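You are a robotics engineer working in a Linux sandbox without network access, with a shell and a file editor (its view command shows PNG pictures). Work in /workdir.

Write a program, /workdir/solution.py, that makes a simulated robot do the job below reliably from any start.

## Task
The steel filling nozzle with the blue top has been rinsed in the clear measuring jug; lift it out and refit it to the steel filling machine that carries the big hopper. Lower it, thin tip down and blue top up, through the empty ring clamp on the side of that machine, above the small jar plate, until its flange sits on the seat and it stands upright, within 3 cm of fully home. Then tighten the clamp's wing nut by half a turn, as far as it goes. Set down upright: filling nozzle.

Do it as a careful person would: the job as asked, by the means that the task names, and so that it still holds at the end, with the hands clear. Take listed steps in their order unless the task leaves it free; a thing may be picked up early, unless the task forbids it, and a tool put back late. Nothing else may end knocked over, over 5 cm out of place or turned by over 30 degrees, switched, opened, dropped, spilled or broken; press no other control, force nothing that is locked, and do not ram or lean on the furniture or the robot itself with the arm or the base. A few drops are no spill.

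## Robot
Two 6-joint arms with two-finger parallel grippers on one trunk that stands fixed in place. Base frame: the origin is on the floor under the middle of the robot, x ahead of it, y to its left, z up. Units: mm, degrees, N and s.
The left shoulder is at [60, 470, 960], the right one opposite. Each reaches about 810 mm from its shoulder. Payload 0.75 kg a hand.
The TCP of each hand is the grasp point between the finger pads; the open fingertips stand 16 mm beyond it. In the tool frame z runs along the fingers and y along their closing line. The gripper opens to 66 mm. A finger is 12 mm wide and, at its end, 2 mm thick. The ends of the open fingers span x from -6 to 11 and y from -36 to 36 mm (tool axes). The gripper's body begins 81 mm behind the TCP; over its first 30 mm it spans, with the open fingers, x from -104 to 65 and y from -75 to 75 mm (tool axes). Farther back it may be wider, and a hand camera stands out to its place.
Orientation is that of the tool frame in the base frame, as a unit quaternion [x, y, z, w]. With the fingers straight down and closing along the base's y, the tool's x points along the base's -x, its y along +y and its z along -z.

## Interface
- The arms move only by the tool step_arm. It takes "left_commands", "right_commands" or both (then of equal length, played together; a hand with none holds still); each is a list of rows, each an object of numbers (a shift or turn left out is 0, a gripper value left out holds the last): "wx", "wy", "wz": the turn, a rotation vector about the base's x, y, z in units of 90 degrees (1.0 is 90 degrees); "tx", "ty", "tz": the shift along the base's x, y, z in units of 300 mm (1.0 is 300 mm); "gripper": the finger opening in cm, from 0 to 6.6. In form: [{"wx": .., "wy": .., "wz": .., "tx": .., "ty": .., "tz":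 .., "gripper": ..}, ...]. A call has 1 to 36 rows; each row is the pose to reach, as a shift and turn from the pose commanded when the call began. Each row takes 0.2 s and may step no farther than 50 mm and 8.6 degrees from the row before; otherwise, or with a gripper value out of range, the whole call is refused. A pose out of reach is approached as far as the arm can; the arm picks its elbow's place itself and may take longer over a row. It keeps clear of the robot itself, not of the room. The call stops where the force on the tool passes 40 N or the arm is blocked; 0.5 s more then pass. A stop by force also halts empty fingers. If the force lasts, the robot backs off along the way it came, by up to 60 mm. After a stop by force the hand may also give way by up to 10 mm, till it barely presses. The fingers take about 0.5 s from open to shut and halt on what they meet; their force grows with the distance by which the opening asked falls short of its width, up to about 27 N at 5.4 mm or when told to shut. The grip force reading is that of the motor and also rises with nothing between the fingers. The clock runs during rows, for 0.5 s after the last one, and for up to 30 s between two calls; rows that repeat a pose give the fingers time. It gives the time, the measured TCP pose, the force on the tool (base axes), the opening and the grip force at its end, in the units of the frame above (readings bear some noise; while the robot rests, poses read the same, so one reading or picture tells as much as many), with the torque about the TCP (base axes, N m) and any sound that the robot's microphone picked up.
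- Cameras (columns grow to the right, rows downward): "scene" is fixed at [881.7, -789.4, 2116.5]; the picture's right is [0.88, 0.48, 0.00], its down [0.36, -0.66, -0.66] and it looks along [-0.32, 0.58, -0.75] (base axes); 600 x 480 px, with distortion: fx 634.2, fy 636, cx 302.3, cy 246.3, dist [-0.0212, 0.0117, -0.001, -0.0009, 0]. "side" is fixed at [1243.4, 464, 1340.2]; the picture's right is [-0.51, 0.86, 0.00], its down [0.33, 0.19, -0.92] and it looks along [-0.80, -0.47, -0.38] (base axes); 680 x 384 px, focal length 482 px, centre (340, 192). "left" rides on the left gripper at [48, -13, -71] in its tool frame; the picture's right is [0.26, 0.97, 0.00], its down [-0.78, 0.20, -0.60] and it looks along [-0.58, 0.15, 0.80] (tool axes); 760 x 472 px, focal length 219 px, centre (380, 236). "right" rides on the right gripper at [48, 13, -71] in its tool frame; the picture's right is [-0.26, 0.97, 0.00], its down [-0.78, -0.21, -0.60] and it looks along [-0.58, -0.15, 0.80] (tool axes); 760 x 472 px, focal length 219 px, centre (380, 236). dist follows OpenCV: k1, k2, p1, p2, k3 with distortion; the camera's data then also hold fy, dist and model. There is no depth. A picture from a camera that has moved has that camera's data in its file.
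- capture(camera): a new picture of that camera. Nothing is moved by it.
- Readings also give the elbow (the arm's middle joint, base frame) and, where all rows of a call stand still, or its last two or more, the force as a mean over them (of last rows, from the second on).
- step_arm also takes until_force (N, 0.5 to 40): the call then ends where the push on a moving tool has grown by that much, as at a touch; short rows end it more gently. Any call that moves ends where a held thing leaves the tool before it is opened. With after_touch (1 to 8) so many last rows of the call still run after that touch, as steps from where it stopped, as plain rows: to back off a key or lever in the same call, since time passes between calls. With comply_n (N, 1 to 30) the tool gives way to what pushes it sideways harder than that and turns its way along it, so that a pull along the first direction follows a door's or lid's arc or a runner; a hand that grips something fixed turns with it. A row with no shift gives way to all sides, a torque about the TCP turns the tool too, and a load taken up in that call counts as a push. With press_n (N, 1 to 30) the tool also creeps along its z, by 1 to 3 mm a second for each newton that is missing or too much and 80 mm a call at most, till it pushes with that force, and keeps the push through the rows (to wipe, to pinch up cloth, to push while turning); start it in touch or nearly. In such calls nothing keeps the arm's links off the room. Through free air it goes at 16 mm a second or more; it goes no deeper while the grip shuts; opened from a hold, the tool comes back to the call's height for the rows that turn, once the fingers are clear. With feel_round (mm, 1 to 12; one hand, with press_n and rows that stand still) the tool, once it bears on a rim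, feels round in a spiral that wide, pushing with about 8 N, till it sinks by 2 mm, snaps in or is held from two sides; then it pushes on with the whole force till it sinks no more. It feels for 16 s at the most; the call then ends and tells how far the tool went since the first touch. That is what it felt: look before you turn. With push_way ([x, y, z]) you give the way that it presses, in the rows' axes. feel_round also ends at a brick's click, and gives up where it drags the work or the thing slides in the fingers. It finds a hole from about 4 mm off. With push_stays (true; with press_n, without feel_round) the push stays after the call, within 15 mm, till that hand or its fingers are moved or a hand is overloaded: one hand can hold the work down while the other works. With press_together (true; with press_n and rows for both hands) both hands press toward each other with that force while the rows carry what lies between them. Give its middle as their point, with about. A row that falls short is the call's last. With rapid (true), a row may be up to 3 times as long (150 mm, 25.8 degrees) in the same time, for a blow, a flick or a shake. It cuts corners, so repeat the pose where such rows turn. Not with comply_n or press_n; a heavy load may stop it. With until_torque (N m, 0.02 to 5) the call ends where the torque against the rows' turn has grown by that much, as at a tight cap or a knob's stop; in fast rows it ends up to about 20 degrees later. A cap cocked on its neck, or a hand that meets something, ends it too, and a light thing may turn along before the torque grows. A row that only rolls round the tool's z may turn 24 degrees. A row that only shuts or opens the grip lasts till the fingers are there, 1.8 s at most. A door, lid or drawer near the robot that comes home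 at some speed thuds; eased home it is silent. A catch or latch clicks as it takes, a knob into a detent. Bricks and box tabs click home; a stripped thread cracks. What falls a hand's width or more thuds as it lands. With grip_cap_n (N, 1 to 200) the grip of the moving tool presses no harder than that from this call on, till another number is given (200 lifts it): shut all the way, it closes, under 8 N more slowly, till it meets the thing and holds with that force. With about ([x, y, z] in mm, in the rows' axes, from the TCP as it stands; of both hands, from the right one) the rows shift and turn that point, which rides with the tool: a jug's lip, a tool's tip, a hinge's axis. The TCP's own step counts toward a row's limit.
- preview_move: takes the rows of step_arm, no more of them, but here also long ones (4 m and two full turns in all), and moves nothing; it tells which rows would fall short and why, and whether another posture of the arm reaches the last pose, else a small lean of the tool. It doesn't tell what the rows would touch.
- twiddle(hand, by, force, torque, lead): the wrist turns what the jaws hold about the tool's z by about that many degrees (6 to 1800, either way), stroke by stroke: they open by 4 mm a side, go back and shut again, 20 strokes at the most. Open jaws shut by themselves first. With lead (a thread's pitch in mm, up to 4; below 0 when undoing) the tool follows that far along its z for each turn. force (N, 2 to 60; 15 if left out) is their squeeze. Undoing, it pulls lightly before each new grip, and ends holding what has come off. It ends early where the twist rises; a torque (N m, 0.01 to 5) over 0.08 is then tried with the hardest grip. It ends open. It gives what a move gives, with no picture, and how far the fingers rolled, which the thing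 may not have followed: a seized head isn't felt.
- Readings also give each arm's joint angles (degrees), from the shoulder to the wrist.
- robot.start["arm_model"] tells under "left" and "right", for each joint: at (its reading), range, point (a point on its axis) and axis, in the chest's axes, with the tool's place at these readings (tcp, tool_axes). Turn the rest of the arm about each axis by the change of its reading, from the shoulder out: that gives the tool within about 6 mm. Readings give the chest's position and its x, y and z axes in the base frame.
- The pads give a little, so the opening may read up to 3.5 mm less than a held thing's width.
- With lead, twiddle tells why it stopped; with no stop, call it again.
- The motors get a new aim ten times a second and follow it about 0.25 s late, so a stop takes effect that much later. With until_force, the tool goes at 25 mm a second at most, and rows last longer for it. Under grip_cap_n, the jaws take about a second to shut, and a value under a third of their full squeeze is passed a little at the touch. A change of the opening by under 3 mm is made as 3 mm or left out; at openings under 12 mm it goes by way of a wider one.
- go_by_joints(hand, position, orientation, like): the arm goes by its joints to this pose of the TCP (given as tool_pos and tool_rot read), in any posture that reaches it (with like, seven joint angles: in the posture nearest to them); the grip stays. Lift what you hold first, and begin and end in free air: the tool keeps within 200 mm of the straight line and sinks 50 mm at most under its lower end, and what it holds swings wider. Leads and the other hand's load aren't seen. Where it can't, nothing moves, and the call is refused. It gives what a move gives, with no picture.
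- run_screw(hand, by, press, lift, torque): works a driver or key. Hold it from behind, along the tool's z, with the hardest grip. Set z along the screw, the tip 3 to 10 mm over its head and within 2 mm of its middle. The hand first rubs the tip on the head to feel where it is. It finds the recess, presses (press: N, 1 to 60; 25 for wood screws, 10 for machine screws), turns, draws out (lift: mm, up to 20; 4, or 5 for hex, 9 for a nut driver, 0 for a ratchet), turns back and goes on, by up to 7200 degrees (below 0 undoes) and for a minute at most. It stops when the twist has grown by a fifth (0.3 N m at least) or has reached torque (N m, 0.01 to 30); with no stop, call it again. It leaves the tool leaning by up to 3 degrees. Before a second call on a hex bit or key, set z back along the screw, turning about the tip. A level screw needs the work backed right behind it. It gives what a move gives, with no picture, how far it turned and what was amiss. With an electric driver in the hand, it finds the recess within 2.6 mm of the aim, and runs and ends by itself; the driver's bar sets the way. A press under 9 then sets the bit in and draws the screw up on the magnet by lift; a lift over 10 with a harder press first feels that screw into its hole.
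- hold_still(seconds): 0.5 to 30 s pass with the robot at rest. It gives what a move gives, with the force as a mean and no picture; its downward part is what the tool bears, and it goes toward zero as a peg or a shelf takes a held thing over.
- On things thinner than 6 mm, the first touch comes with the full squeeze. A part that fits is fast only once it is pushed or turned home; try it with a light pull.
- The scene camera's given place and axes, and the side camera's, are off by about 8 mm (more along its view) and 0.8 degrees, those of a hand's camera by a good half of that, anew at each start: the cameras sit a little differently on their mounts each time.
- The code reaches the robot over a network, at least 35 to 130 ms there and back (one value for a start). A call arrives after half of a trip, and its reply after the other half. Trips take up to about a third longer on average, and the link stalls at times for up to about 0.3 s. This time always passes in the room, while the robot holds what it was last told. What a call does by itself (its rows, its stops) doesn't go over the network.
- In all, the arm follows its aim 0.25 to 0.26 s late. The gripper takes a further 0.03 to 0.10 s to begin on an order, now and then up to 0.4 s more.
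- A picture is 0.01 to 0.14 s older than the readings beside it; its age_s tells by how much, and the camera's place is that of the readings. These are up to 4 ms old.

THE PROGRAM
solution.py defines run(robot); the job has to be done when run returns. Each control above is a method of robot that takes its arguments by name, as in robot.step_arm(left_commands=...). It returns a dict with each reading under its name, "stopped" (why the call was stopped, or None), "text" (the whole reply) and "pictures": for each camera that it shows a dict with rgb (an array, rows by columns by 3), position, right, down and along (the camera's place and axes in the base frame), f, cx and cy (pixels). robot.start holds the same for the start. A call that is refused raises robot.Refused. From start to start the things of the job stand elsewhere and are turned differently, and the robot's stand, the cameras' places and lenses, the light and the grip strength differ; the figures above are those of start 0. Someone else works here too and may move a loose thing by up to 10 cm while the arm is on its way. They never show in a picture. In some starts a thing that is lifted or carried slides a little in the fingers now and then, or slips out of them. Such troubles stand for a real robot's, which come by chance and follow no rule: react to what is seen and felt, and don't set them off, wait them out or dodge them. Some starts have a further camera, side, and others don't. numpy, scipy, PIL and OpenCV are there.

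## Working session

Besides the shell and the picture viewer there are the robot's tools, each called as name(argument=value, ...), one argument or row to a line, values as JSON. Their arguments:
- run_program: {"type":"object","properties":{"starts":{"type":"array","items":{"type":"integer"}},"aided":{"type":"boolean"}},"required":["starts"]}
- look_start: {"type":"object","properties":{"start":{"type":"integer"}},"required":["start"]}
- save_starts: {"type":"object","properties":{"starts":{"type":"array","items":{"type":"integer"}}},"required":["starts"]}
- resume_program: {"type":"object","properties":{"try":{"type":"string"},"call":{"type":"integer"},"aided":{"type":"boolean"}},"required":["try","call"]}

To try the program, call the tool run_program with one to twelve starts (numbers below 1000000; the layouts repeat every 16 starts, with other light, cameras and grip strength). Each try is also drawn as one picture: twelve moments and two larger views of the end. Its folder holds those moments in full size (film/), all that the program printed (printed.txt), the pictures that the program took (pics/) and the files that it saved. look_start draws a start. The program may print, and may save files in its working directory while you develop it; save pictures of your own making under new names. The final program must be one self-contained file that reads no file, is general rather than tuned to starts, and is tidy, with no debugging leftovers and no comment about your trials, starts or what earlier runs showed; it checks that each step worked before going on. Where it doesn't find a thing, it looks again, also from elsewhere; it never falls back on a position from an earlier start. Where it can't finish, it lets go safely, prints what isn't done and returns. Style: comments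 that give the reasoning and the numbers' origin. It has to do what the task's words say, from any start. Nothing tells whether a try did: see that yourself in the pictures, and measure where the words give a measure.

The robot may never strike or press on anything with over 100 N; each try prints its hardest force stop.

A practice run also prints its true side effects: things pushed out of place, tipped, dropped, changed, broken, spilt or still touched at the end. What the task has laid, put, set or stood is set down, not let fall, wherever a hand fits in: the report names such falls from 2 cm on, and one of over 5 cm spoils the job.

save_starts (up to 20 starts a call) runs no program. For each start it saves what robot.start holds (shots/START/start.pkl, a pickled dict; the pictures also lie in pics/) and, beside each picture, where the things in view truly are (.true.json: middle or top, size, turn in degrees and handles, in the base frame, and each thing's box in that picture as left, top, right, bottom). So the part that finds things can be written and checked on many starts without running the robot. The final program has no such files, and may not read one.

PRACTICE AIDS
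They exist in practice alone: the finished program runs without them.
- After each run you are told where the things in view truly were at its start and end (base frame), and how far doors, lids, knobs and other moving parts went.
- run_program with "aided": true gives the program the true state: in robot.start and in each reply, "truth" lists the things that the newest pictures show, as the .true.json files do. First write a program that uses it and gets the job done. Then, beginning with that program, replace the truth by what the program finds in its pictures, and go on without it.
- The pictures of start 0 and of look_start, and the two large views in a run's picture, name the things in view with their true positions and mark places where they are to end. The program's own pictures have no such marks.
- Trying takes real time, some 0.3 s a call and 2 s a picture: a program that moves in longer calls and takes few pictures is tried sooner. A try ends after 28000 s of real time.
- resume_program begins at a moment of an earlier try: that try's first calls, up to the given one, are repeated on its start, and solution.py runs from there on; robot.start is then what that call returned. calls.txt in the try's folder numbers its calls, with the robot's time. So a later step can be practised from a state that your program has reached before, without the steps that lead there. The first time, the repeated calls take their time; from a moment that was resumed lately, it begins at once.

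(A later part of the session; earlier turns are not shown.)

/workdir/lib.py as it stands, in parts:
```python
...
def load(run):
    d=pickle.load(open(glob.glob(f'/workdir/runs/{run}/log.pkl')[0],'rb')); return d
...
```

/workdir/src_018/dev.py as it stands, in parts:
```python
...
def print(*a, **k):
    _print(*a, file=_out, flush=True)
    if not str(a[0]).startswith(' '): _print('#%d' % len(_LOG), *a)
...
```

run_program(
  starts=[0,1,2,4,3,5,14],
  aided=true,
)

```text
start 0: the program ran to its end; ended at 74 s after 44 calls; force stops 0; side effects: nozzle wide tipped; lotion jug tipped; spilled 96 ml or g; lotion jug was pushed out of place; filler gasket was pushed out of place; something was spilt; picture: runs/022_start0/film.png
truly, at the start (base frame, mm): wide filling nozzle middle [475.0, 53.0, 968.0], turned -90.0 degrees; nozzle holder top [750.0, 320.0, 918.0], turned -90.0 degrees; clamp wing nut middle [724.0, 272.0, 1023.0], turned to 180.0 degrees (shut 0.0, open 180.0); lotion jug middle [475.0, 38.0, 920.0], turned -90.0 degrees
truly, at the end (base frame, mm): wide filling nozzle middle [682.0, 12.0, 872.0], turned -50.0 degrees; nozzle holder top [750.0, 320.0, 918.0], turned -90.0 degrees; clamp wing nut middle [724.0, 272.0, 1023.0], turned to 180.0 degrees (shut 0.0, open 180.0); lotion jug middle [554.0, 11.0, 896.0], turned -96.0 degrees; used PTFE gasket middle [584.0, 23.0, 859.0], turned -89.0 degrees
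truly, parts that move: clamp wing nut turns from 0 (shut) to 180 (open) degrees: 180 at the start, 180 to 180 on the way, 180 at the end; nozzle clamp turns from 0 (shut) to 40 (open) degrees: 0 at the start, 0 to 0 on the way, 0 at the end; rear clamp half turns from 0 (shut) to 40 (open) degrees: 0 at the start, 0 to 0 on the way, 0 at the end; fill button slides from 0 (shut) to 3 (open) mm: -0 at the start, -0 to -0 on the way, -0 at the end; dose dial turns from 0 (shut) to 120 (open) degrees: 120 at the start, 120 to 120 on the way, 120 at the end; seals drawer slides from 0 (shut) to 340 (open) mm: 0 at the start, 0 to 0 on the way, 0 at the end
#1 machine 1 [ 758.1  321.4 1033.2] 0.88
#1 PRACTICE high
#1 nozzle_in [ 482.6   52.8 1094.2]
#40 stand_up from #38 lean 1.6
#44 Not done: the nozzle is not refitted and the wing nut is not tightened (PRACTICE failure).
#44 calls 44 real 95 s

start 1: the program ran to its end; ended at 66 s after 47 calls; force stops 0; side effects: none; picture: runs/022_start1/film.png
truly, at the start (base frame, mm): wide filling nozzle middle [469.0, -30.0, 968.0], turned -90.0 degrees; nozzle holder top [700.0, 170.0, 918.0], turned -90.0 degrees; clamp wing nut middle [674.0, 122.0, 1023.0], turned to 180.0 degrees (shut 0.0, open 180.0); lotion jug middle [469.0, -45.0, 920.0], turned -90.0 degrees; jar cap middle [595.0, -425.0, 886.0], turned -50.0 degrees; nozzle clamp middle [683.0, 160.0, 1024.0], turned to 0.0 degrees (shut 0.0, open 40.0); fill button middle [625.0, 330.0, 951.0], slid to -0.0 (shut 0.0, open 3.0); filled cream jar middle [595.0, -425.0, 868.0], turned -50.0 degrees; jar cap middle [605.0, -340.0, 886.0], turned -90.0 degrees; rear clamp half middle [717.0, 160.0, 1024.0], turned to 0.0 degrees (shut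 0.0, open 40.0); jar puck middle [630.0, -575.0, 892.0], turned -87.0 degrees; filled cream jar middle [605.0, -340.0, 868.0], turned -90.0 degrees
truly, at the end (base frame, mm): wide filling nozzle middle [699.0, 169.0, 1044.0], turned -98.0 degrees; nozzle holder top [700.0, 170.0, 918.0], turned -90.0 degrees; clamp wing nut middle [673.0, 122.0, 1023.0], turned to 180.0 degrees (shut 0.0, open 180.0); nozzle clamp middle [682.0, 160.0, 1024.0], turned to 0.3 degrees (shut 0.0, open 40.0); rear clamp half middle [718.0, 160.0, 1024.0], turned to 0.3 degrees (shut 0.0, open 40.0); hopper lid middle [800.0, 325.0, 1282.0], turned -90.0 degrees; fill button middle [625.0, 330.0, 951.0], slid to -0.0 (shut 0.0, open 3.0); dose dial middle [625.0, 460.0, 955.0], turned to 120.0 degrees (shut 0.0, open 120.0); fine filling nozzle middle [955.0, 260.0, 974.0], turned -90.0 degrees; jar cap middle [595.0, -425.0, 886.0], turned -50.0 degrees; lotion jug middle [469.0, -45.0, 920.0], turned -90.0 degrees; purge cup middle [800.0, 60.0, 876.0], turned -90.0 degrees; filled cream jar middle [595.0, -425.0, 868.0], turned -50.0 degrees; jar cap middle [605.0, -340.0, 886.0], turned -90.0 degrees; jar puck middle [630.0, -575.0, 892.0], turned -87.0 degrees; filled cream jar middle [605.0, -340.0, 868.0], turned -90.0 degrees
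truly, parts that move: clamp wing nut turns from 0 (shut) to 180 (open) degrees: 180 at the start, 180 to 180 on the way, 180 at the end; nozzle clamp turns from 0 (shut) to 40 (open) degrees: 0 at the start, 0 to 0.3 on the way, 0.3 at the end; fill button slides from 0 (shut) to 3 (open) mm: -0 at the start, -0 to -0 on the way, -0 at the end; rear clamp half turns from 0 (shut) to 40 (open) degrees: 0 at the start, 0 to 0.3 on the way, 0.3 at the end; dose dial turns from 0 (shut) to 120 (open) degrees: 120 at the start, 120 to 120 on the way, 120 at the end; filler piston slides from 0 (shut) to 40 (open) mm: -0 at the start, -0 to -0 on the way, -0 at the end; seals drawer slides from 0 (shut) to 340 (open) mm: 0 at the start, 0 to 0 on the way, 0 at the end; filler power switch turns from 0 (shut) to 90 (open) degrees: 90 at the start, 90 to 90 on the way, 90 at the end
#1 machine 1 [ 707.7  186.7 1019. ] 0.83
#1 PRACTICE inseat
#1 nozzle_in [ 474.2  -16.8 1080. ]
#47 Not done: the nozzle is not refitted and the wing nut is not tightened (PRACTICE failure).
#47 calls 47 real 73 s

start 2: the program ran to its end; ended at 43 s after 29 calls; force stops 0; side effects: none; picture: runs/022_start2/film.png
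truly, at the start (base frame, mm): wide filling nozzle middle [382.0, 170.0, 968.0], turned -90.0 degrees; nozzle holder top [700.0, 370.0, 918.0], turned -90.0 degrees; clamp wing nut middle [674.0, 322.0, 1023.0], turned to 180.0 degrees (shut 0.0, open 180.0); lotion jug middle [382.0, 155.0, 920.0], turned -90.0 degrees; nozzle clamp middle [683.0, 360.0, 1024.0], turned to 0.0 degrees (shut 0.0, open 40.0); fill button middle [625.0, 530.0, 951.0], slid to -0.0 (shut 0.0, open 3.0); check scale tare button middle [579.0, -610.0, 867.0], slid to -0.0 (shut 0.0, open 2.0); rear clamp half middle [717.0, 360.0, 1024.0], turned to 0.0 degrees (shut 0.0, open 40.0); jar puck middle [630.0, -375.0, 892.0], turned -87.0 degrees
truly, at the end (base frame, mm): wide filling nozzle middle [379.0, 170.0, 968.0], turned -90.0 degrees; nozzle holder top [700.0, 370.0, 918.0], turned -90.0 degrees; clamp wing nut middle [674.0, 322.0, 1023.0], turned to 180.0 degrees (shut 0.0, open 180.0); lotion jug middle [382.0, 155.0, 920.0], turned -90.0 degrees; check scale tare button middle [579.0, -610.0, 867.0], slid to -0.0 (shut 0.0, open 2.0); jar puck middle [630.0, -375.0, 892.0], turned -87.0 degrees
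truly, parts that move: clamp wing nut turns from 0 (shut) to 180 (open) degrees: 180 at the start, 180 to 180 on the way, 180 at the end; nozzle clamp turns from 0 (shut) to 40 (open) degrees: 0 at the start, 0 to 0 on the way, 0 at the end; fill button slides from 0 (shut) to 3 (open) mm: -0 at the start, -0 to -0 on the way, -0 at the end; check scale tare button slides from 0 (shut) to 2 (open) mm: -0 at the start, -0 to -0 on the way, -0 at the end; rear clamp half turns from 0 (shut) to 40 (open) degrees: 0 at the start, 0 to 0 on the way, 0 at the end; dose dial turns from 0 (shut) to 120 (open) degrees: 120 at the start, 120 to 120 on the way, 120 at the end; seals drawer slides from 0 (shut) to 340 (open) mm: 0 at the start, 0 to 0 on the way, 0 at the end
#1 machine 1 [ 699.9  370.1 1014.1] 0.66
#1 PRACTICE injug
#1 nozzle_in [ 385.7  169.2 1075.1]
#17 slid [2.3 0.9 2.1] 0.1 deg tip [387.6 169.5 849. ]
#25 stand_up from #23 lean 0.4
#29 Not done: the nozzle is not refitted and the wing nut is not tightened (PRACTICE failure).
#29 calls 29 real 47 s

start 4: the program ran to its end; ended at 120 s after 74 calls; force stops 0; side effects: none; picture: runs/022_start4/film.png
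truly, at the start (base frame, mm): wide filling nozzle middle [375.0, -198.0, 968.0], turned -90.0 degrees; nozzle holder top [650.0, -80.0, 918.0], turned -90.0 degrees; clamp wing nut middle [624.0, -128.0, 1023.0], turned to 180.0 degrees (shut 0.0, open 180.0); lotion jug middle [375.0, -213.0, 920.0], turned -90.0 degrees; filler power switch middle [575.0, 340.0, 955.0], turned to 90.0 degrees (shut 0.0, open 90.0); nozzle clamp middle [633.0, -90.0, 1024.0], turned to 0.0 degrees (shut 0.0, open 40.0); rear clamp half middle [667.0, -90.0, 1024.0], turned to 0.0 degrees (shut 0.0, open 40.0); dose dial middle [575.0, 210.0, 955.0], turned to 120.0 degrees (shut 0.0, open 120.0); fill button middle [575.0, 80.0, 951.0], slid to -0.0 (shut 0.0, open 3.0); open cream jar middle [545.0, -390.0, 868.0], turned -40.0 degrees; seals drawer middle [402.0, -270.0, 738.0], slid to 0.0 (shut 0.0, open 340.0)
truly, at the end (base frame, mm): wide filling nozzle middle [650.0, -80.0, 1044.0], turned -71.0 degrees; nozzle holder top [650.0, -80.0, 918.0], turned -90.0 degrees; clamp wing nut middle [624.0, -128.0, 1023.0], turned to -0.0 degrees (shut 0.0, open 180.0); nozzle clamp middle [633.0, -90.0, 1024.0], turned to 0.0 degrees (shut 0.0, open 40.0); rear clamp half middle [667.0, -90.0, 1024.0], turned to 0.0 degrees (shut 0.0, open 40.0); lotion jug middle [375.0, -213.0, 920.0], turned -90.0 degrees; fill button middle [575.0, 80.0, 951.0], slid to -0.0 (shut 0.0, open 3.0); purge cup middle [750.0, -190.0, 876.0], turned -90.0 degrees; hopper lid middle [750.0, 75.0, 1282.0], turned -90.0 degrees; open cream jar middle [545.0, -390.0, 868.0], turned -40.0 degrees; filler power switch middle [575.0, 340.0, 955.0], turned to 90.0 degrees (shut 0.0, open 90.0); dose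 dial middle [575.0, 210.0, 955.0], turned to 120.0 degrees (shut 0.0, open 120.0); fine filling nozzle middle [905.0, 10.0, 974.0], turned -90.0 degrees
truly, parts that move: clamp wing nut turns from 0 (shut) to 180 (open) degrees: 180 at the start, -0 to 180 on the way, -0 at the end; filler power switch turns from 0 (shut) to 90 (open) degrees: 90 at the start, 90 to 90 on the way, 90 at the end; nozzle clamp turns from 0 (shut) to 40 (open) degrees: 0 at the start, 0 to 0 on the way, 0 at the end; rear clamp half turns from 0 (shut) to 40 (open) degrees: 0 at the start, 0 to 0 on the way, 0 at the end; dose dial turns from 0 (shut) to 120 (open) degrees: 120 at the start, 120 to 120 on the way, 120 at the end; fill button slides from 0 (shut) to 3 (open) mm: -0 at the start, -0 to -0 on the way, -0 at the end; seals drawer slides from 0 (shut) to 340 (open) mm: 0 at the start, 0 to 0 on the way, 0 at the end; filler piston slides from 0 (shut) to 40 (open) mm: -0 at the start, -0 to -0 on the way, -0 at the end
#1 machine 1 [ 650.8  -74.  1027. ] 0.85
#1 PRACTICE blind
#2 machine 2 [ 641.1  -77.5 1023.2] 0.77
#4 machine 3 [ 651.1  -77.8 1024.9] 0.88
#5 machine 4 [ 647.3  -84.3 1023.7] 0.78
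#7 machine 5 [ 645.4  -80.2 1020.5] 0.74
#7 nozzle_in None
#7 nozzle_in None
#7 nozzle_in None
#7 nozzle_in None
#7 nozzle_in None
#9 machine 6 [ 652.   -88.5 1018.6] 0.50
#9 nozzle_in None
#9 nozzle_in None
#9 nozzle_in None
#9 nozzle_in None
#9 nozzle_in None
#9 nozzle_in None
#11 machine 7 [760.9 311.3 942.1] 0.28
#14 machine 8 [ 662.5  -83.5 1024.2] 0.77
#14 nozzle_in None
#14 nozzle_in None
#14 nozzle_in None
#14 nozzle_in None
#14 nozzle_in None
#14 nozzle_in None
#14 nozzle_in None
#14 nozzle_in [ 386.1 -202.7 1085.2]
#39 slid [-1.5  0.6 -2.6] 1.8 deg tip [ 383.6 -194.5 1024.5]
#41 slid [-3.7 -0.1 -4.4] 2.1 deg tip [ 596.5 -107.5 1059.6]
#49 slid [-5.9 -0.  -2.9] 0.8 deg tip [657.4 -80.7 998.2]
#72 stroke from #59 (180, np.True_)
#74 Done: the nozzle stands in the ring clamp, and the wing nut is at its stop.
#74 calls 74 real 113 s

start 3: the program ran to its end; ended at 125 s after 81 calls; force stops 0; side effects: none; picture: runs/022_start3/film.png
truly, at the start (base frame, mm): wide filling nozzle middle [314.0, -80.0, 968.0], turned -90.0 degrees; nozzle holder top [650.0, 120.0, 918.0], turned -90.0 degrees; clamp wing nut middle [624.0, 72.0, 1023.0], turned to 180.0 degrees (shut 0.0, open 180.0); jar cap middle [545.0, -475.0, 886.0], turned -50.0 degrees; fill button middle [575.0, 280.0, 951.0], slid to -0.0 (shut 0.0, open 3.0); nozzle clamp middle [633.0, 110.0, 1024.0], turned to 0.0 degrees (shut 0.0, open 40.0); jar cap middle [555.0, -390.0, 886.0], turned -90.0 degrees; lotion jug middle [314.0, -95.0, 920.0], turned -90.0 degrees; filled cream jar middle [545.0, -475.0, 868.0], turned -50.0 degrees; filled cream jar middle [555.0, -390.0, 868.0], turned -90.0 degrees; rear clamp half middle [667.0, 110.0, 1024.0], turned to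 0.0 degrees (shut 0.0, open 40.0); dose dial middle [575.0, 410.0, 955.0], turned to 120.0 degrees (shut 0.0, open 120.0); jar puck middle [580.0, -625.0, 892.0], turned -87.0 degrees; open cream jar middle [560.0, -275.0, 868.0], turned -15.0 degrees
truly, at the end (base frame, mm): wide filling nozzle middle [649.0, 120.0, 1044.0], turned -89.0 degrees; nozzle holder top [650.0, 120.0, 918.0], turned -90.0 degrees; clamp wing nut middle [624.0, 72.0, 1023.0], turned to -0.0 degrees (shut 0.0, open 180.0); nozzle clamp middle [633.0, 110.0, 1024.0], turned to 0.0 degrees (shut 0.0, open 40.0); rear clamp half middle [667.0, 110.0, 1024.0], turned to 0.0 degrees (shut 0.0, open 40.0); fill button middle [575.0, 280.0, 951.0], slid to -0.0 (shut 0.0, open 3.0); lotion jug middle [314.0, -95.0, 920.0], turned -90.0 degrees; purge cup middle [750.0, 10.0, 876.0], turned -90.0 degrees; hopper lid middle [750.0, 275.0, 1282.0], turned -90.0 degrees; open cream jar middle [545.0, -190.0, 868.0], turned -40.0 degrees; jar cap middle [545.0, -475.0, 886.0], turned -50.0 degrees; dose dial middle [575.0, 410.0, 955.0], turned to 120.0 degrees (shut 0.0, open 120.0); jar cap middle [555.0, -390.0, 886.0], turned -90.0 degrees; filled cream jar middle [545.0, -475.0, 868.0], turned -50.0 degrees; filled cream jar middle [555.0, -390.0, 868.0], turned -90.0 degrees; fine filling nozzle middle [905.0, 210.0, 974.0], turned -90.0 degrees
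truly, parts that move: clamp wing nut turns from 0 (shut) to 180 (open) degrees: 180 at the start, -0 to 180 on the way, -0 at the end; fill button slides from 0 (shut) to 3 (open) mm: -0 at the start, -0 to -0 on the way, -0 at the end; nozzle clamp turns from 0 (shut) to 40 (open) degrees: 0 at the start, 0 to 0.1 on the way, 0 at the end; rear clamp half turns from 0 (shut) to 40 (open) degrees: 0 at the start, 0 to 0.1 on the way, 0 at the end; dose dial turns from 0 (shut) to 120 (open) degrees: 120 at the start, 120 to 120 on the way, 120 at the end; filler power switch turns from 0 (shut) to 90 (open) degrees: 90 at the start, 90 to 90 on the way, 90 at the end; filler piston slides from 0 (shut) to 40 (open) mm: -0 at the start, -0 to -0 on the way, -0 at the end; seals drawer slides from 0 (shut) to 340 (open) mm: 0 at the start, 0 to 0 on the way, 0 at the end
#1 machine 1 [ 670.1  124.6 1027.6] 0.70
#1 PRACTICE blind
#2 machine 2 [ 655.6  129.  1019. ] 0.62
#4 machine 3 [ 662.7  119.7 1023.6] 0.74
#5 machine 4 [ 659.1  130.7 1017.9] 0.61
#7 machine 5 [ 546.9 -856.6 1104.6] 0.43
#9 machine 6 [ 639.1  118.9 1022.6] 0.77
#9 nozzle_in None
#9 nozzle_in None
#9 nozzle_in None
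#9 nozzle_in None
#9 nozzle_in [ 304.3  -78.8 1083.6]
#24 slid [2.  3.6 1.8] 1.0 deg tip [308.1 -78.3 851.7]
#69 stroke from #56 (170, False)
#79 stroke from #69 (180, np.True_)
#81 Done: the nozzle stands in the ring clamp, and the wing nut is at its stop.
#81 calls 81 real 114 s

start 5: the program ran to its end; ended at 74 s after 52 calls; force stops 0; side effects: none; picture: runs/022_start5/film.png
truly, at the start (base frame, mm): wide filling nozzle middle [375.0, -84.0, 968.0], turned -90.0 degrees; nozzle holder top [650.0, 220.0, 918.0], turned -90.0 degrees; clamp wing nut middle [624.0, 172.0, 1023.0], turned to 180.0 degrees (shut 0.0, open 180.0); nozzle clamp middle [633.0, 210.0, 1024.0], turned to 0.0 degrees (shut 0.0, open 40.0); lotion jug middle [375.0, -99.0, 920.0], turned -90.0 degrees; jar cap middle [545.0, -375.0, 886.0], turned -50.0 degrees; rear clamp half middle [667.0, 210.0, 1024.0], turned to 0.0 degrees (shut 0.0, open 40.0); fill button middle [575.0, 380.0, 951.0], slid to -0.0 (shut 0.0, open 3.0); filled cream jar middle [545.0, -375.0, 868.0], turned -50.0 degrees; jar puck middle [580.0, -525.0, 892.0], turned -87.0 degrees; jar cap middle [555.0, -290.0, 886.0], turned -90.0 degrees; filled cream jar middle [555.0, -290.0, 868.0], turned -90.0 degrees; packing drawer middle [402.0, -530.0, 738.0], slid to 0.0 (shut 0.0, open 340.0)
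truly, at the end (base frame, mm): wide filling nozzle middle [650.0, 219.0, 1044.0], turned -83.0 degrees; nozzle holder top [650.0, 220.0, 918.0], turned -90.0 degrees; clamp wing nut middle [623.0, 172.0, 1023.0], turned to 180.0 degrees (shut 0.0, open 180.0); nozzle clamp middle [632.0, 210.0, 1024.0], turned to 0.4 degrees (shut 0.0, open 40.0); rear clamp half middle [668.0, 210.0, 1024.0], turned to 0.4 degrees (shut 0.0, open 40.0); hopper lid middle [750.0, 375.0, 1282.0], turned -90.0 degrees; fill button middle [575.0, 380.0, 951.0], slid to -0.0 (shut 0.0, open 3.0); jar cap middle [545.0, -375.0, 886.0], turned -50.0 degrees; dose dial middle [575.0, 510.0, 955.0], turned to 120.0 degrees (shut 0.0, open 120.0); filled cream jar middle [545.0, -375.0, 868.0], turned -50.0 degrees; jar puck middle [580.0, -525.0, 892.0], turned -87.0 degrees; purge cup middle [750.0, 110.0, 876.0], turned -90.0 degrees; fine filling nozzle middle [905.0, 310.0, 974.0], turned -90.0 degrees; jar cap middle [555.0, -290.0, 886.0], turned -90.0 degrees; filled cream jar middle [555.0, -290.0, 868.0], turned -90.0 degrees; packing drawer middle [402.0, -530.0, 738.0], slid to 0.0 (shut 0.0, open 340.0)
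truly, parts that move: clamp wing nut turns from 0 (shut) to 180 (open) degrees: 180 at the start, 180 to 180 on the way, 180 at the end; nozzle clamp turns from 0 (shut) to 40 (open) degrees: 0 at the start, 0 to 0.4 on the way, 0.4 at the end; rear clamp half turns from 0 (shut) to 40 (open) degrees: 0 at the start, 0 to 0.4 on the way, 0.4 at the end; fill button slides from 0 (shut) to 3 (open) mm: -0 at the start, -0 to -0 on the way, -0 at the end; packing drawer slides from 0 (shut) to 340 (open) mm: 0 at the start, 0 to 0 on the way, 0 at the end; dose dial turns from 0 (shut) to 120 (open) degrees: 120 at the start, 120 to 120 on the way, 120 at the end; filler piston slides from 0 (shut) to 40 (open) mm: -0 at the start, -0 to -0 on the way, -0 at the end
#1 machine 1 [ 635.2  189.9 1017.1] 0.76
#1 PRACTICE inseat
#1 nozzle_in [ 365.2 -105.7 1078.1]
#14 slid [1.2 4.6 2.1] 1.7 deg tip [374.4 -83.1 854.1]
#26 nozzle not seen
#32 nozzle not seen
#36 lower_to from #34 CAUGHT [-1.3 -2.6 -2.8]
#52 Not done: the nozzle is not refitted and the wing nut is not tightened (PRACTICE failure).
#52 calls 52 real 82 s

start 14: the program ran to its end; ended at 85 s after 58 calls; force stops 0; side effects: none; picture: runs/022_start14/film.png
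truly, at the start (base frame, mm): wide filling nozzle middle [375.0, -622.0, 968.0], turned -90.0 degrees; nozzle holder top [650.0, -480.0, 918.0], turned -90.0 degrees; clamp wing nut middle [624.0, -528.0, 1023.0], turned to 180.0 degrees (shut 0.0, open 180.0); lotion jug middle [375.0, -637.0, 920.0], turned -90.0 degrees; nozzle clamp middle [633.0, -490.0, 1024.0], turned to 0.0 degrees (shut 0.0, open 40.0); fill button middle [575.0, -320.0, 951.0], slid to -0.0 (shut 0.0, open 3.0); rear clamp half middle [667.0, -490.0, 1024.0], turned to 0.0 degrees (shut 0.0, open 40.0); dose dial middle [575.0, -190.0, 955.0], turned to 120.0 degrees (shut 0.0, open 120.0)
truly, at the end (base frame, mm): wide filling nozzle middle [651.0, -481.0, 1044.0], turned -85.0 degrees; nozzle holder top [650.0, -480.0, 918.0], turned -90.0 degrees; clamp wing nut middle [624.0, -528.0, 1023.0], turned to 120.3 degrees (shut 0.0, open 180.0); nozzle clamp middle [633.0, -490.0, 1024.0], turned to -0.0 degrees (shut 0.0, open 40.0); rear clamp half middle [667.0, -490.0, 1024.0], turned to -0.0 degrees (shut 0.0, open 40.0); hopper lid middle [750.0, -325.0, 1282.0], turned -90.0 degrees; fill button middle [575.0, -320.0, 951.0], slid to -0.0 (shut 0.0, open 3.0); lotion jug middle [375.0, -637.0, 920.0], turned -90.0 degrees; purge cup middle [750.0, -590.0, 876.0], turned -90.0 degrees; dose dial middle [575.0, -190.0, 955.0], turned to 120.0 degrees (shut 0.0, open 120.0); open cream jar middle [545.0, -790.0, 868.0], turned -40.0 degrees
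truly, parts that move: clamp wing nut turns from 0 (shut) to 180 (open) degrees: 180 at the start, 120.3 to 180 on the way, 120.3 at the end; nozzle clamp turns from 0 (shut) to 40 (open) degrees: 0 at the start, 0 to 0.1 on the way, -0 at the end; fill button slides from 0 (shut) to 3 (open) mm: -0 at the start, -0 to -0 on the way, -0 at the end; rear clamp half turns from 0 (shut) to 40 (open) degrees: 0 at the start, 0 to 0.1 on the way, -0 at the end; dose dial turns from 0 (shut) to 120 (open) degrees: 120 at the start, 120 to 120 on the way, 120 at the end; filler piston slides from 0 (shut) to 40 (open) mm: -0 at the start, -0 to -0 on the way, -0 at the end
#1 machine 1 [ 639.6 -491.8 1023.9] 0.70
#1 PRACTICE nut
#1 nozzle_in [ 366.2 -633.9 1084.9]
#58 Not done: the nozzle was seated, but the clamp is not known to be tight on it (PRACTICE failure).
#58 calls 58 real 85 s
```

View /workdir/runs/022_start0/film.png

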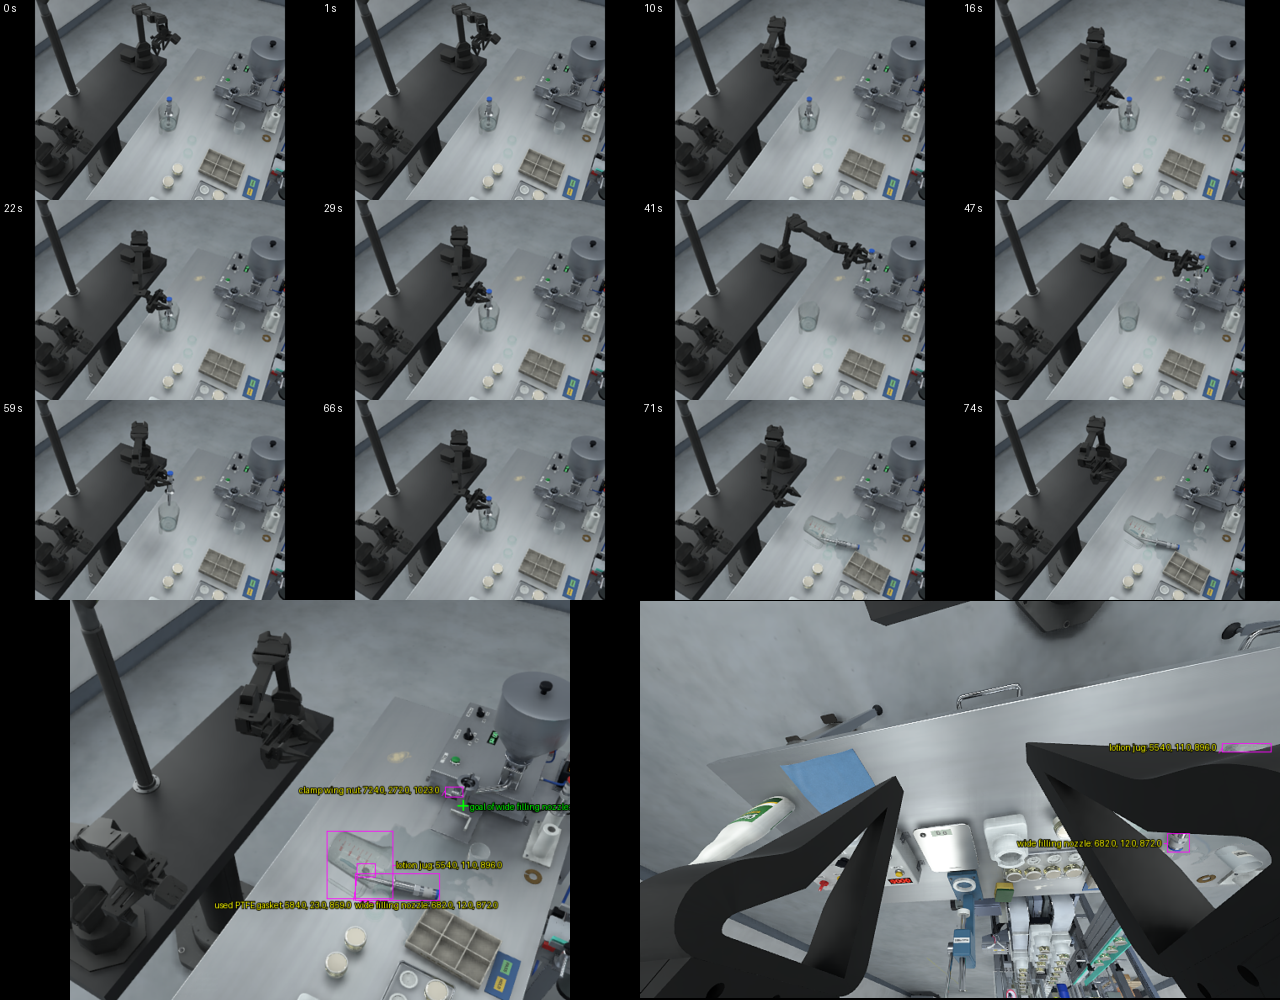

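```bash
cd /workdir && tail -26 runs/022_start0/dev.txt | cut -c1-200; python3 - <<'E'
from lib import *
d=load('022_start0')
for i,(name,kw,r) in enumerate(d['log']):
    if i<36: continue
    t={u['name']:u for u in r.get('truth') or []}
    n=t.get('wide filling nozzle',{}); j=t.get('lotion jug',{})
    print(i+1,name,r.get('clock'),n.get('centre'),n.get('tilt'),j.get('centre'),j.get('tilt'), [l for l in r['text'].split('\n') if 'sound' in l or 'hear' in l])
E
```

```text
  #31 t47 go [ 742.7  315.9 1215.7] err [ 1.1  0.  -0.2] [0.2 0.1 0.1] dq [-0.   0.3 -0.5  1.2 -0.1 -1.4] -+-++- F[-17   4  -1] w27.4/27
      truth [745.0, 320.0, 1159.0] tilt 3 [1042.0, 1277.0] [('clamp ', 180.0), ('nozzle', 0.0)]
  #32 look derr [-0. -0. -0.  0. -0.  0.  0.  0. -0.]
     nozzle [ 742.2  316.  1271.4] [-2.3 -0.2] 0.71 lean range 5
     ring [ 750.7  316.1 1020.7] vs guess [-0.3  0.6 -0.5] 0.74
  #33 t49 go [ 746.8  316.4 1201.3] err [ 0.7 -0.1  0.8] [ 0.5 -0.2  0.2] dq [ 0.1  0.2 -0.4 -0.2 -0.2 -0.3] -+++++ F[ 1 -1  1] w27.4/27
      truth [748.0, 321.0, 1146.0] tilt 2 [1029.0, 1263.0] [('clamp ', 180.0), ('nozzle', 0.0)]
  #34 look derr [ 0.  0.  0.  0.  0.  0. -0.  0. -0.]
     nozzle [ 745.6  315.3 1257.9] [-1.7 -0.4] 0.71 lean range 5
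  #35 t51 go [ 747.   315.9 1225.8] err [-0.8  0.6  0.5] [-0.1  0.1  0. ] dq [-0.  -0.2  0.2  0.3 -0.  -0.2] -+-+-- F[-15   7  -4] w27.4/27
  #36 t59 go [ 473.9   49.8 1201.5] err [0.3 0.2 2.4] [-0.6 -0.3  0.1] dq [-0.   0.  -0.3 -0.2 -0.   0.5] ++-+-- F[-6 13 -8] w27.4/27
  #37 t62 go [ 473.9   49.8 1081.5] err [-0.9  0.6 -2.3] [-0.4  0.5  0.2] dq [ 0.1 -0.   0.1  0.6 -0.1  0.3] +++--+ F[2 1 1] w27.4/27
      truth [473.0, 54.0, 1023.0] tilt 1 [906.0, 1139.0] [('clamp ', 180.0), ('lotion', [475.0, 38.0, 920.0]), ('nozzle', 0.0)]
  #38 look derr [ 0. -0. -0. -0.  0.  0.  0. -0. -0.]
     nozzle [ 473.2   50.9 1135.5] [0.3 0.4] 0.72 lean range 5
  #39 t66 go [ 472.4   49.6 1019.6] err [-0.8 -0.   7. ] [-0.4 -0.1  0. ] dq [ 0.1 -0.7 -0.2  0.3  0.  -0.5] +++--+ F[-1  2  5] w27.4/27
      truth [471.0, 53.0, 970.0] tilt 1 [854.0, 1087.0] [('clamp ', 180.0), ('lotion', [475.0, 38.0, 920.0]), ('nozzle', 0.0)]
  #40 look derr [-0.  0.  0.  0. -0. -0. -0.  0.  0.]
     nozzle [ 473.9   50.5 1082.5] [1.5 0.5] 0.72 lean range 5
stand_up from #38 lean 1.6
  #41 fingers (44,) [ 471.8   49.7 1023.5] F[0 2 4] w44.4/0
  #42 fingers (66,) [ 471.7   49.7 1023.2] F[0 4 3] w66.0/0
  #43 t71 go [ 391.7   49.2 1024.1] err [ 1.2 -0.5  0.6] [-0.3  0.4  0. ] dq [-0.1 -0.  -0.4  0.4  0.3 -0.2] +-++-+ F[  7 -14  -5] w66.0/0
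  #44 t74 go [ 392.9   48.8 1210.7] err [-1.2  1.9  2.5] [-0.6  0.4 -0.2] dq [ 0.  -0.6  0.2  0.5  0.2  0. ] +--++- F[ 1  0 -7] w66.0/0
Not done: the nozzle is not refitted and the wing nut is not tightened (PRACTICE failure).
calls 44 real 95 s
37 step_arm 62.4 [473.0, 54.0, 1023.0] 1 [475.0, 38.0, 920.0] 0 []
38 capture None [473.0, 54.0, 1023.0] 1 [475.0, 38.0, 920.0] 0 []
39 step_arm 65.8 [471.0, 53.0, 970.0] 1 [475.0, 38.0, 920.0] 0 []
40 capture None [471.0, 53.0, 970.0] 1 [475.0, 38.0, 920.0] 0 []
41 step_arm 67.8 [670.0, 107.0, 872.0] 95 [559.0, 70.0, 912.0] 86 []
42 step_arm 69.5 [675.0, 36.0, 872.0] 95 [554.0, 11.0, 896.0] 86 []
43 step_arm 71.3 [682.0, 12.0, 872.0] 95 [554.0, 11.0, 896.0] 86 []
44 step_arm 74.0 [682.0, 12.0, 872.0] 95 [554.0, 11.0, 896.0] 86 []
```

```bash
cd /workdir
sed -n '/fingers (0,)/,$p' runs/018_start20/dev.txt | grep -v "look derr" | cut -c1-170 | head -90
```

```text
  #13 fingers (0,) [ 381.5 -198.7 1027.4] F[ -5 -10   4] w27.3/33
      truth [375.0, -197.0, 968.0] tilt 0 [852.0, 1084.0] [('clamp ', 180.0), ('lotion', [375.0, -213.0, 920.0]), ('nozzle', 0.0)]
     nozzle [ 380.5 -197.5 1085.2] [0.2 0.4] 0.74 lean range 5
  #15 t22 go [ 381.6 -198.3 1043.5] err [ 1.3 -0.8  4.3] [ 0.7  0.2 -0.3] dq [-0.2 -0.6 -0.4  0.5  0.4 -0.4] ---++- F[-1  0 -6] w23.5/33
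      truth [376.0, -197.0, 968.0] tilt 0 [852.0, 1084.0] [('clamp ', 180.0), ('lotion', [375.0, -213.0, 920.0]), ('nozzle', 0.0)]
     nozzle [ 381.3 -198.7 1084.9] [ 0.  -0.2] 0.73 lean range 5
slid [-20.3   0.5  -0.9] 0.4 deg tip [ 381.3 -197.8  852.9]
  #17 t25 go [ 382.4 -199.4 1082.5] err [ 1.4 -1.6 -2.8] [ 0.4  0.8 -0.4] dq [-0.3  0.1 -0.1  0.7  0.4  0.2] ---++- F[  0   5 -12] w24.1/34
      truth [371.0, -202.0, 968.0] tilt 1 [852.0, 1085.0] [('clamp ', 180.0), ('lotion', [375.0, -213.0, 920.0]), ('nozzle', 0.0)]
     nozzle [ 376.6 -200.7 1084.6] [0.4 1.3] 0.65 lean range 5
     nozzle [ 376.1 -200.8 1085.2] [4.  2.9] 0.44 lean range 35
slid [-32.7  -0.2  -5.6] 1.8 deg tip [ 374.9 -206.1  852.7]
  #19 t27 go [ 385.4 -203.  1077.9] err [ 0.8 -0.6  1.7] [ 0.2 -0.1 -0.2] dq [-0.1 -0.1 -0.2  0.1 -0.1 -0.1] --+-++ F[ 3 13 -5] w24.1/33
      truth [372.0, -203.0, 968.0] tilt 1 [852.0, 1084.0] [('clamp ', 180.0), ('lotion', [375.0, -213.0, 920.0]), ('nozzle', 0.0)]
     nozzle [ 379.1 -203.  1084.2] [1.  0.7] 0.66 lean range 5
stand_up from #18 lean 1.2
  #21 fingers (0, 4) [ 386.  -203.7 1079.4] F[ 6  6 -6] w24.4/5
  #23 swing right [ 63.9   1.5 130.4  70.5 -70.3 136.8] [ 387.  -204.2 1051.7] F[1 1 0] w22.3/3
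  #23 t32 go [ 385.9 -204.  1034. ] err [ 1.1 -0.2 17.7] [ 1.1 -0.7  0. ] dq [-0.2 -2.3 -1.   0.4  0.8 -2. ] -----+ F[1 1 0] w22.3/3
stopped ['stopped in row 10 (right hand): the held thing left the tool; the commanded pose is now th']
  #24 t35 go [ 385.9 -204.  1034. ] err [0.1 1.3 8.6] [ 1.1 -0.9 -0.1] dq [ 0.1 -0.6 -0.6 -0.1 -0.4 -0. ] +++--+ F[1 2 9] w22.3/3
  #25 fingers (0,) [ 385.8 -202.9 1042.6] F[2 1 8] w21.8/31
      truth [368.0, -203.0, 968.0] tilt 2 [851.0, 1085.0] [('clamp ', 180.0), ('lotion', [375.0, -213.0, 920.0]), ('nozzle', 0.0)]
     nozzle [ 370.6 -202.  1084.9] [-1.3  0.7] 0.75 lean range 5
slid [-0.2 -0.9 -9.3] 2.4 deg tip [ 376.  -204.6  853. ]
slide_grip from #20 held [ 41.3  -1.1 -16. ] [-1.  -1.4] lean 1.5
  #27 t38 go [ 386.5 -202.6 1058.6] err [-0.6 -0.1  5. ] [ 1.1  0.  -0.2] dq [ 0.1 -0.7 -0.4  0.6  0.1 -0.1] +--++- F[-1  0 -4] w20.9/29
      truth [368.0, -200.0, 971.0] tilt 2 [854.0, 1088.0] [('clamp ', 180.0), ('lotion', [375.0, -213.0, 920.0]), ('nozzle', 0.0)]
     nozzle [ 370.5 -202.8 1087.5] [-1.2 -1.1] 0.63 lean range 5
     nozzle [ 370.4 -202.8 1088.2] [ 2.7 -1.8] 0.45 lean range 35
slid [-18.5   0.8  -0.3] 0.6 deg tip [ 375.5 -198.3  855.6]
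  #29 t40 go [ 393.6 -198.7 1058.5] err [-0.5 -0.   4.7] [ 0.5 -0.5 -0.3] dq [ 0.2 -0.3 -0.4  0.2 -0.5 -0.2] -+-++- F[ -8 -10   1] w20.9/29
      truth [372.0, -197.0, 971.0] tilt 1 [854.0, 1087.0] [('clamp ', 180.0), ('lotion', [375.0, -213.0, 920.0]), ('nozzle', 0.0)]
     nozzle [ 378.7 -198.8 1087.4] [ 0.8 -0.7] 0.64 lean range 5
     nozzle [ 378.6 -198.6 1088.1] [3.9 0.9] 0.44 lean range 35
stand_up from #28 lean 1.1
  #31 fingers (0, 4) [ 394.3 -198.6 1063.2] F[-4 -4  3] w21.2/4
  #32 t45 go [ 393.8 -198.1 1037.2] err [ 0.6  0.8 13.9] [ 0.8 -1.4  0.5] dq [-0.2 -1.4 -0.4 -1.   0.1 -0.5] +++--+ F[ 2  2 13] w20.9/4
  #33 fingers (0,) [ 394.2 -197.7 1050.7] F[ 1  0 10] w20.3/34
      truth [371.0, -194.0, 970.0] tilt 2 [853.0, 1087.0] [('clamp ', 180.0), ('lotion', [375.0, -213.0, 920.0]), ('nozzle', 0.0)]
     nozzle [ 376.2 -199.1 1087.3] [ 0.2 -2.2] 0.68 lean range 5
slid [-1.   0.4 -3.3] 1.6 deg tip [ 375.4 -190.3  855.5]
slide_grip from #30 held [ 35.8  -0.2 -18.4] [0.1 0.9] lean 2.2
  #35 t48 go [ 395.1 -197.6 1066.8] err [-0.1 -0.5  1.3] [0.8 0.4 0. ] dq [-0.  -0.5 -0.1  0.5  0.5  0.1] +--++- F[ -1   1 -14] w20.0/32
      truth [370.0, -192.0, 974.0] tilt 3 [857.0, 1091.0] [('clamp ', 180.0), ('lotion', [375.0, -213.0, 920.0]), ('nozzle', 0.0)]
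     nozzle [ 376.3 -199.3 1090.4] [ 0.6 -3.1] 0.60 lean range 5
     nozzle [ 376.3 -199.3 1091.5] [ 0.7 -3. ] 0.55 lean range 35
slid [-14.    0.1  -0.9] 0.3 deg tip [ 373.9 -186.9  858.7]
  #37 t50 go [ 396.6 -192.5 1059.9] err [ 0.8 -0.1  4.7] [ 0.4 -0.1 -0.1] dq [-0.1 -0.5 -0.4  0.3  0.2 -0.5] ++---- F[ -4 -12  -1] w20.0/33
      truth [372.0, -188.0, 971.0] tilt 2 [854.0, 1088.0] [('clamp ', 180.0), ('lotion', [375.0, -213.0, 920.0]), ('nozzle', 0.0)]
     nozzle [ 378.5 -193.5 1087.6] [ 0.7 -2.1] 0.60 lean range 5
     nozzle [ 379.7 -193.1 1087.2] [ 1.3 -1.9] 0.58 lean range 35
stand_up from #36 lean 2.2
  #39 fingers (0, 4) [ 397.6 -192.6 1065. ] F[ -4 -10  -3] w20.3/4
  #40 t54 go [ 397.5 -191.5 1037.4] err [ 0.6 -0.2 11.3] [ 1.3 -1.   0.1] dq [-0.1 -1.2 -0.4 -0.3 -0.  -0. ] +++--+ F[ 2  2 12] w20.6/5
  #41 fingers (0,) [ 398.1 -191.7 1048.6] F[ 1  1 10] w20.0/31
      truth [370.0, -188.0, 971.0] tilt 2 [854.0, 1088.0] [('clamp ', 180.0), ('lotion', [375.0, -213.0, 920.0]), ('nozzle', 0.0)]
     nozzle [ 375.1 -192.9 1087.5] [-0.1 -1.9] 0.65 lean range 5
slid [-0.7 -0.5 -4.1] 0.9 deg tip [ 375.6 -185.3  855.6]
slide_grip from #38 held [ 38.5  -1.1 -23.5] [-1.1  0.2] lean 1.9
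  #43 t58 go [ 398.8 -191.5 1064.2] err [ 0.7 -1.3  0.8] [ 0.7  0.4 -0.4] dq [-0.1 -0.2 -0.2  0.7  0.2 -0. ] +--++- F[ -1   1 -14] w20.0/31
      truth [371.0, -187.0, 987.0] tilt 3 [870.0, 1105.0] [('clamp ', 180.0), ('lotion', [375.0, -213.0, 920.0]), ('nozzle', 0.0)]
     nozzle [ 376.4 -194.4 1104.2] [ 0.2 -2.7] 0.64 lean range 5
     nozzle [ 376.4 -194.4 1104.3] [ 0.2 -2.7] 0.64 lean range 35
  #45 t60 go [ 404.3 -198.8 1080.5] err [-0.6 -0.6 -1. ] [ 0.5  0.4 -0.4] dq [ 0.2  0.  -0.1  0.7 -0.2  0.2] --+-+- F[ 5 12 -9] w20.0/31
      truth [375.0, -197.0, 1002.0] tilt 1 [886.0, 1119.0] [('clamp ', 180.0), ('lotion', [375.0, -213.0, 920.0]), ('nozzle', 0.0)]
     nozzle [ 380.6 -199.1 1119.1] [ 0.3 -0.5] 0.64 lean range 5
     nozzle [ 380.6 -199.1 1119.1] [ 0.3 -0.5] 0.64 lean range 35
  #47 t62 go [ 404.2 -198.7 1105.5] err [ 0.5 -2.2  0.4] [ 0.5  0.6 -0.4] dq [-0.2 -0.3 -0.1  0.9  0.2 -0.3] ---++- F[ -1   1 -13] w20.0/31
      truth [376.0, -199.0, 1029.0] tilt 1 [912.0, 1145.0] [('clamp ', 180.0), ('lotion', [375.0, -213.0, 920.0]), ('nozzle', 0.0)]
     nozzle [ 381.8 -201.7 1145.8] [ 0.5 -0.5] 0.64 lean range 5
     nozzle [ 381.8 -201.7 1145.8] [ 0.5 -0.5] 0.64 lean range 35
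  #49 t65 go [ 404.2 -198.8 1140.5] err [ 0.7  0.1 -1.6] [ 0.1  0.6 -0.3] dq [ 0.   0.2 -0.3  0.8 -0.  -0.4] +--++- F[  2   3 -11] w20.0/30
      truth [376.0, -197.0, 1061.0] tilt 1 [945.0, 1177.0] [('clamp ', 180.0), ('lotion', [375.0, -213.0, 920.0]), ('nozzle', 0.0)]
     nozzle [ 382.2 -198.8 1178.2] [ 0.6 -0.1] 0.65 lean range 5
  #51 t67 go [ 404.2 -198.8 1180.5] err [-0.7  0.  -2. ] [-0.1  0.2 -0.4] dq [ 0.2  0.2  0.   0.3 -0.6 -0.1] +--++- F[  1   3 -12] w20.0/31
      truth [375.0, -197.0, 1101.0] tilt 0 [985.0, 1217.0] [('clamp ', 180.0), ('lotion', [375.0, -213.0, 920.0]), ('nozzle', 0.0)]
     nozzle [ 380.8 -199.  1218. ] [0.2 0.1] 0.66 lean range 5
  #53 t69 go [ 404.2 -198.8 1220.5] err [-0.8 -1.1 -0.3] [0.4 0.  0.1] dq [ 0.  -0.3  0.3 -0.   0.   0.4] ---++- F[ -2   2 -12] w20.0/31
      truth [375.0, -197.0, 1143.0] tilt 0 [1026.0, 1259.0] [('clamp ', 180.0), ('lotion', [375.0, -213.0, 920.0]), ('nozzle', 0.0)]
     nozzle [ 380.2 -199.9 1259.8] [ 0.  -0.4] 0.65 lean range 5
  #55 t73 go [ 611.9 -100.4 1258.2] err [ 0.2  1.4 -3.3] [-0.7  0.2 -0.2] dq [ 0.2  0.3 -0.1  0.2 -0.5 -0.6] -+-++- F[-15 -13  -6] w18.8/28
      truth [584.0, -104.0, 1174.0] tilt 1 [1058.0, 1291.0] [('clamp ', 180.0), ('nozzle', 0.0), ('lotion', [375.0, -213.0, 920.0])]
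     nozzle [ 587.7 -108.3 1290.9] [-0.7 -0.7] 0.61 lean range 5
     nozzle [ 587.8 -108.4 1291.3] [ 2.3 -0. ] 0.43 lean range 35
slid [-3.4  0.5 -3.3] 1.6 deg tip [ 590.6 -105.7 1058.9]
  #57 t76 go [ 647.   -86.2 1258.6] err [ 1.   0.8 -3.1] [-0.5  0.1  0.3] dq [-0.1  0.1  0.2 -0.1  0.4 -0.1] -+--++ F[-14 -10   0] w18.8/28
      truth [632.0, -87.0, 1173.0] tilt 10 [1054.0, 1291.0] [('clamp ', 180.0), ('nozzle', 0.0), ('lotion', [375.0, -213.0, 920.0])]
     nozzle [ 618.9  -97.  1288. ] [-9.1 -3.4] 0.61 lean range 5
     nozzle [ 618.5  -97.3 1289.1] [-9.2 -3.5] 0.52 lean range 35
```

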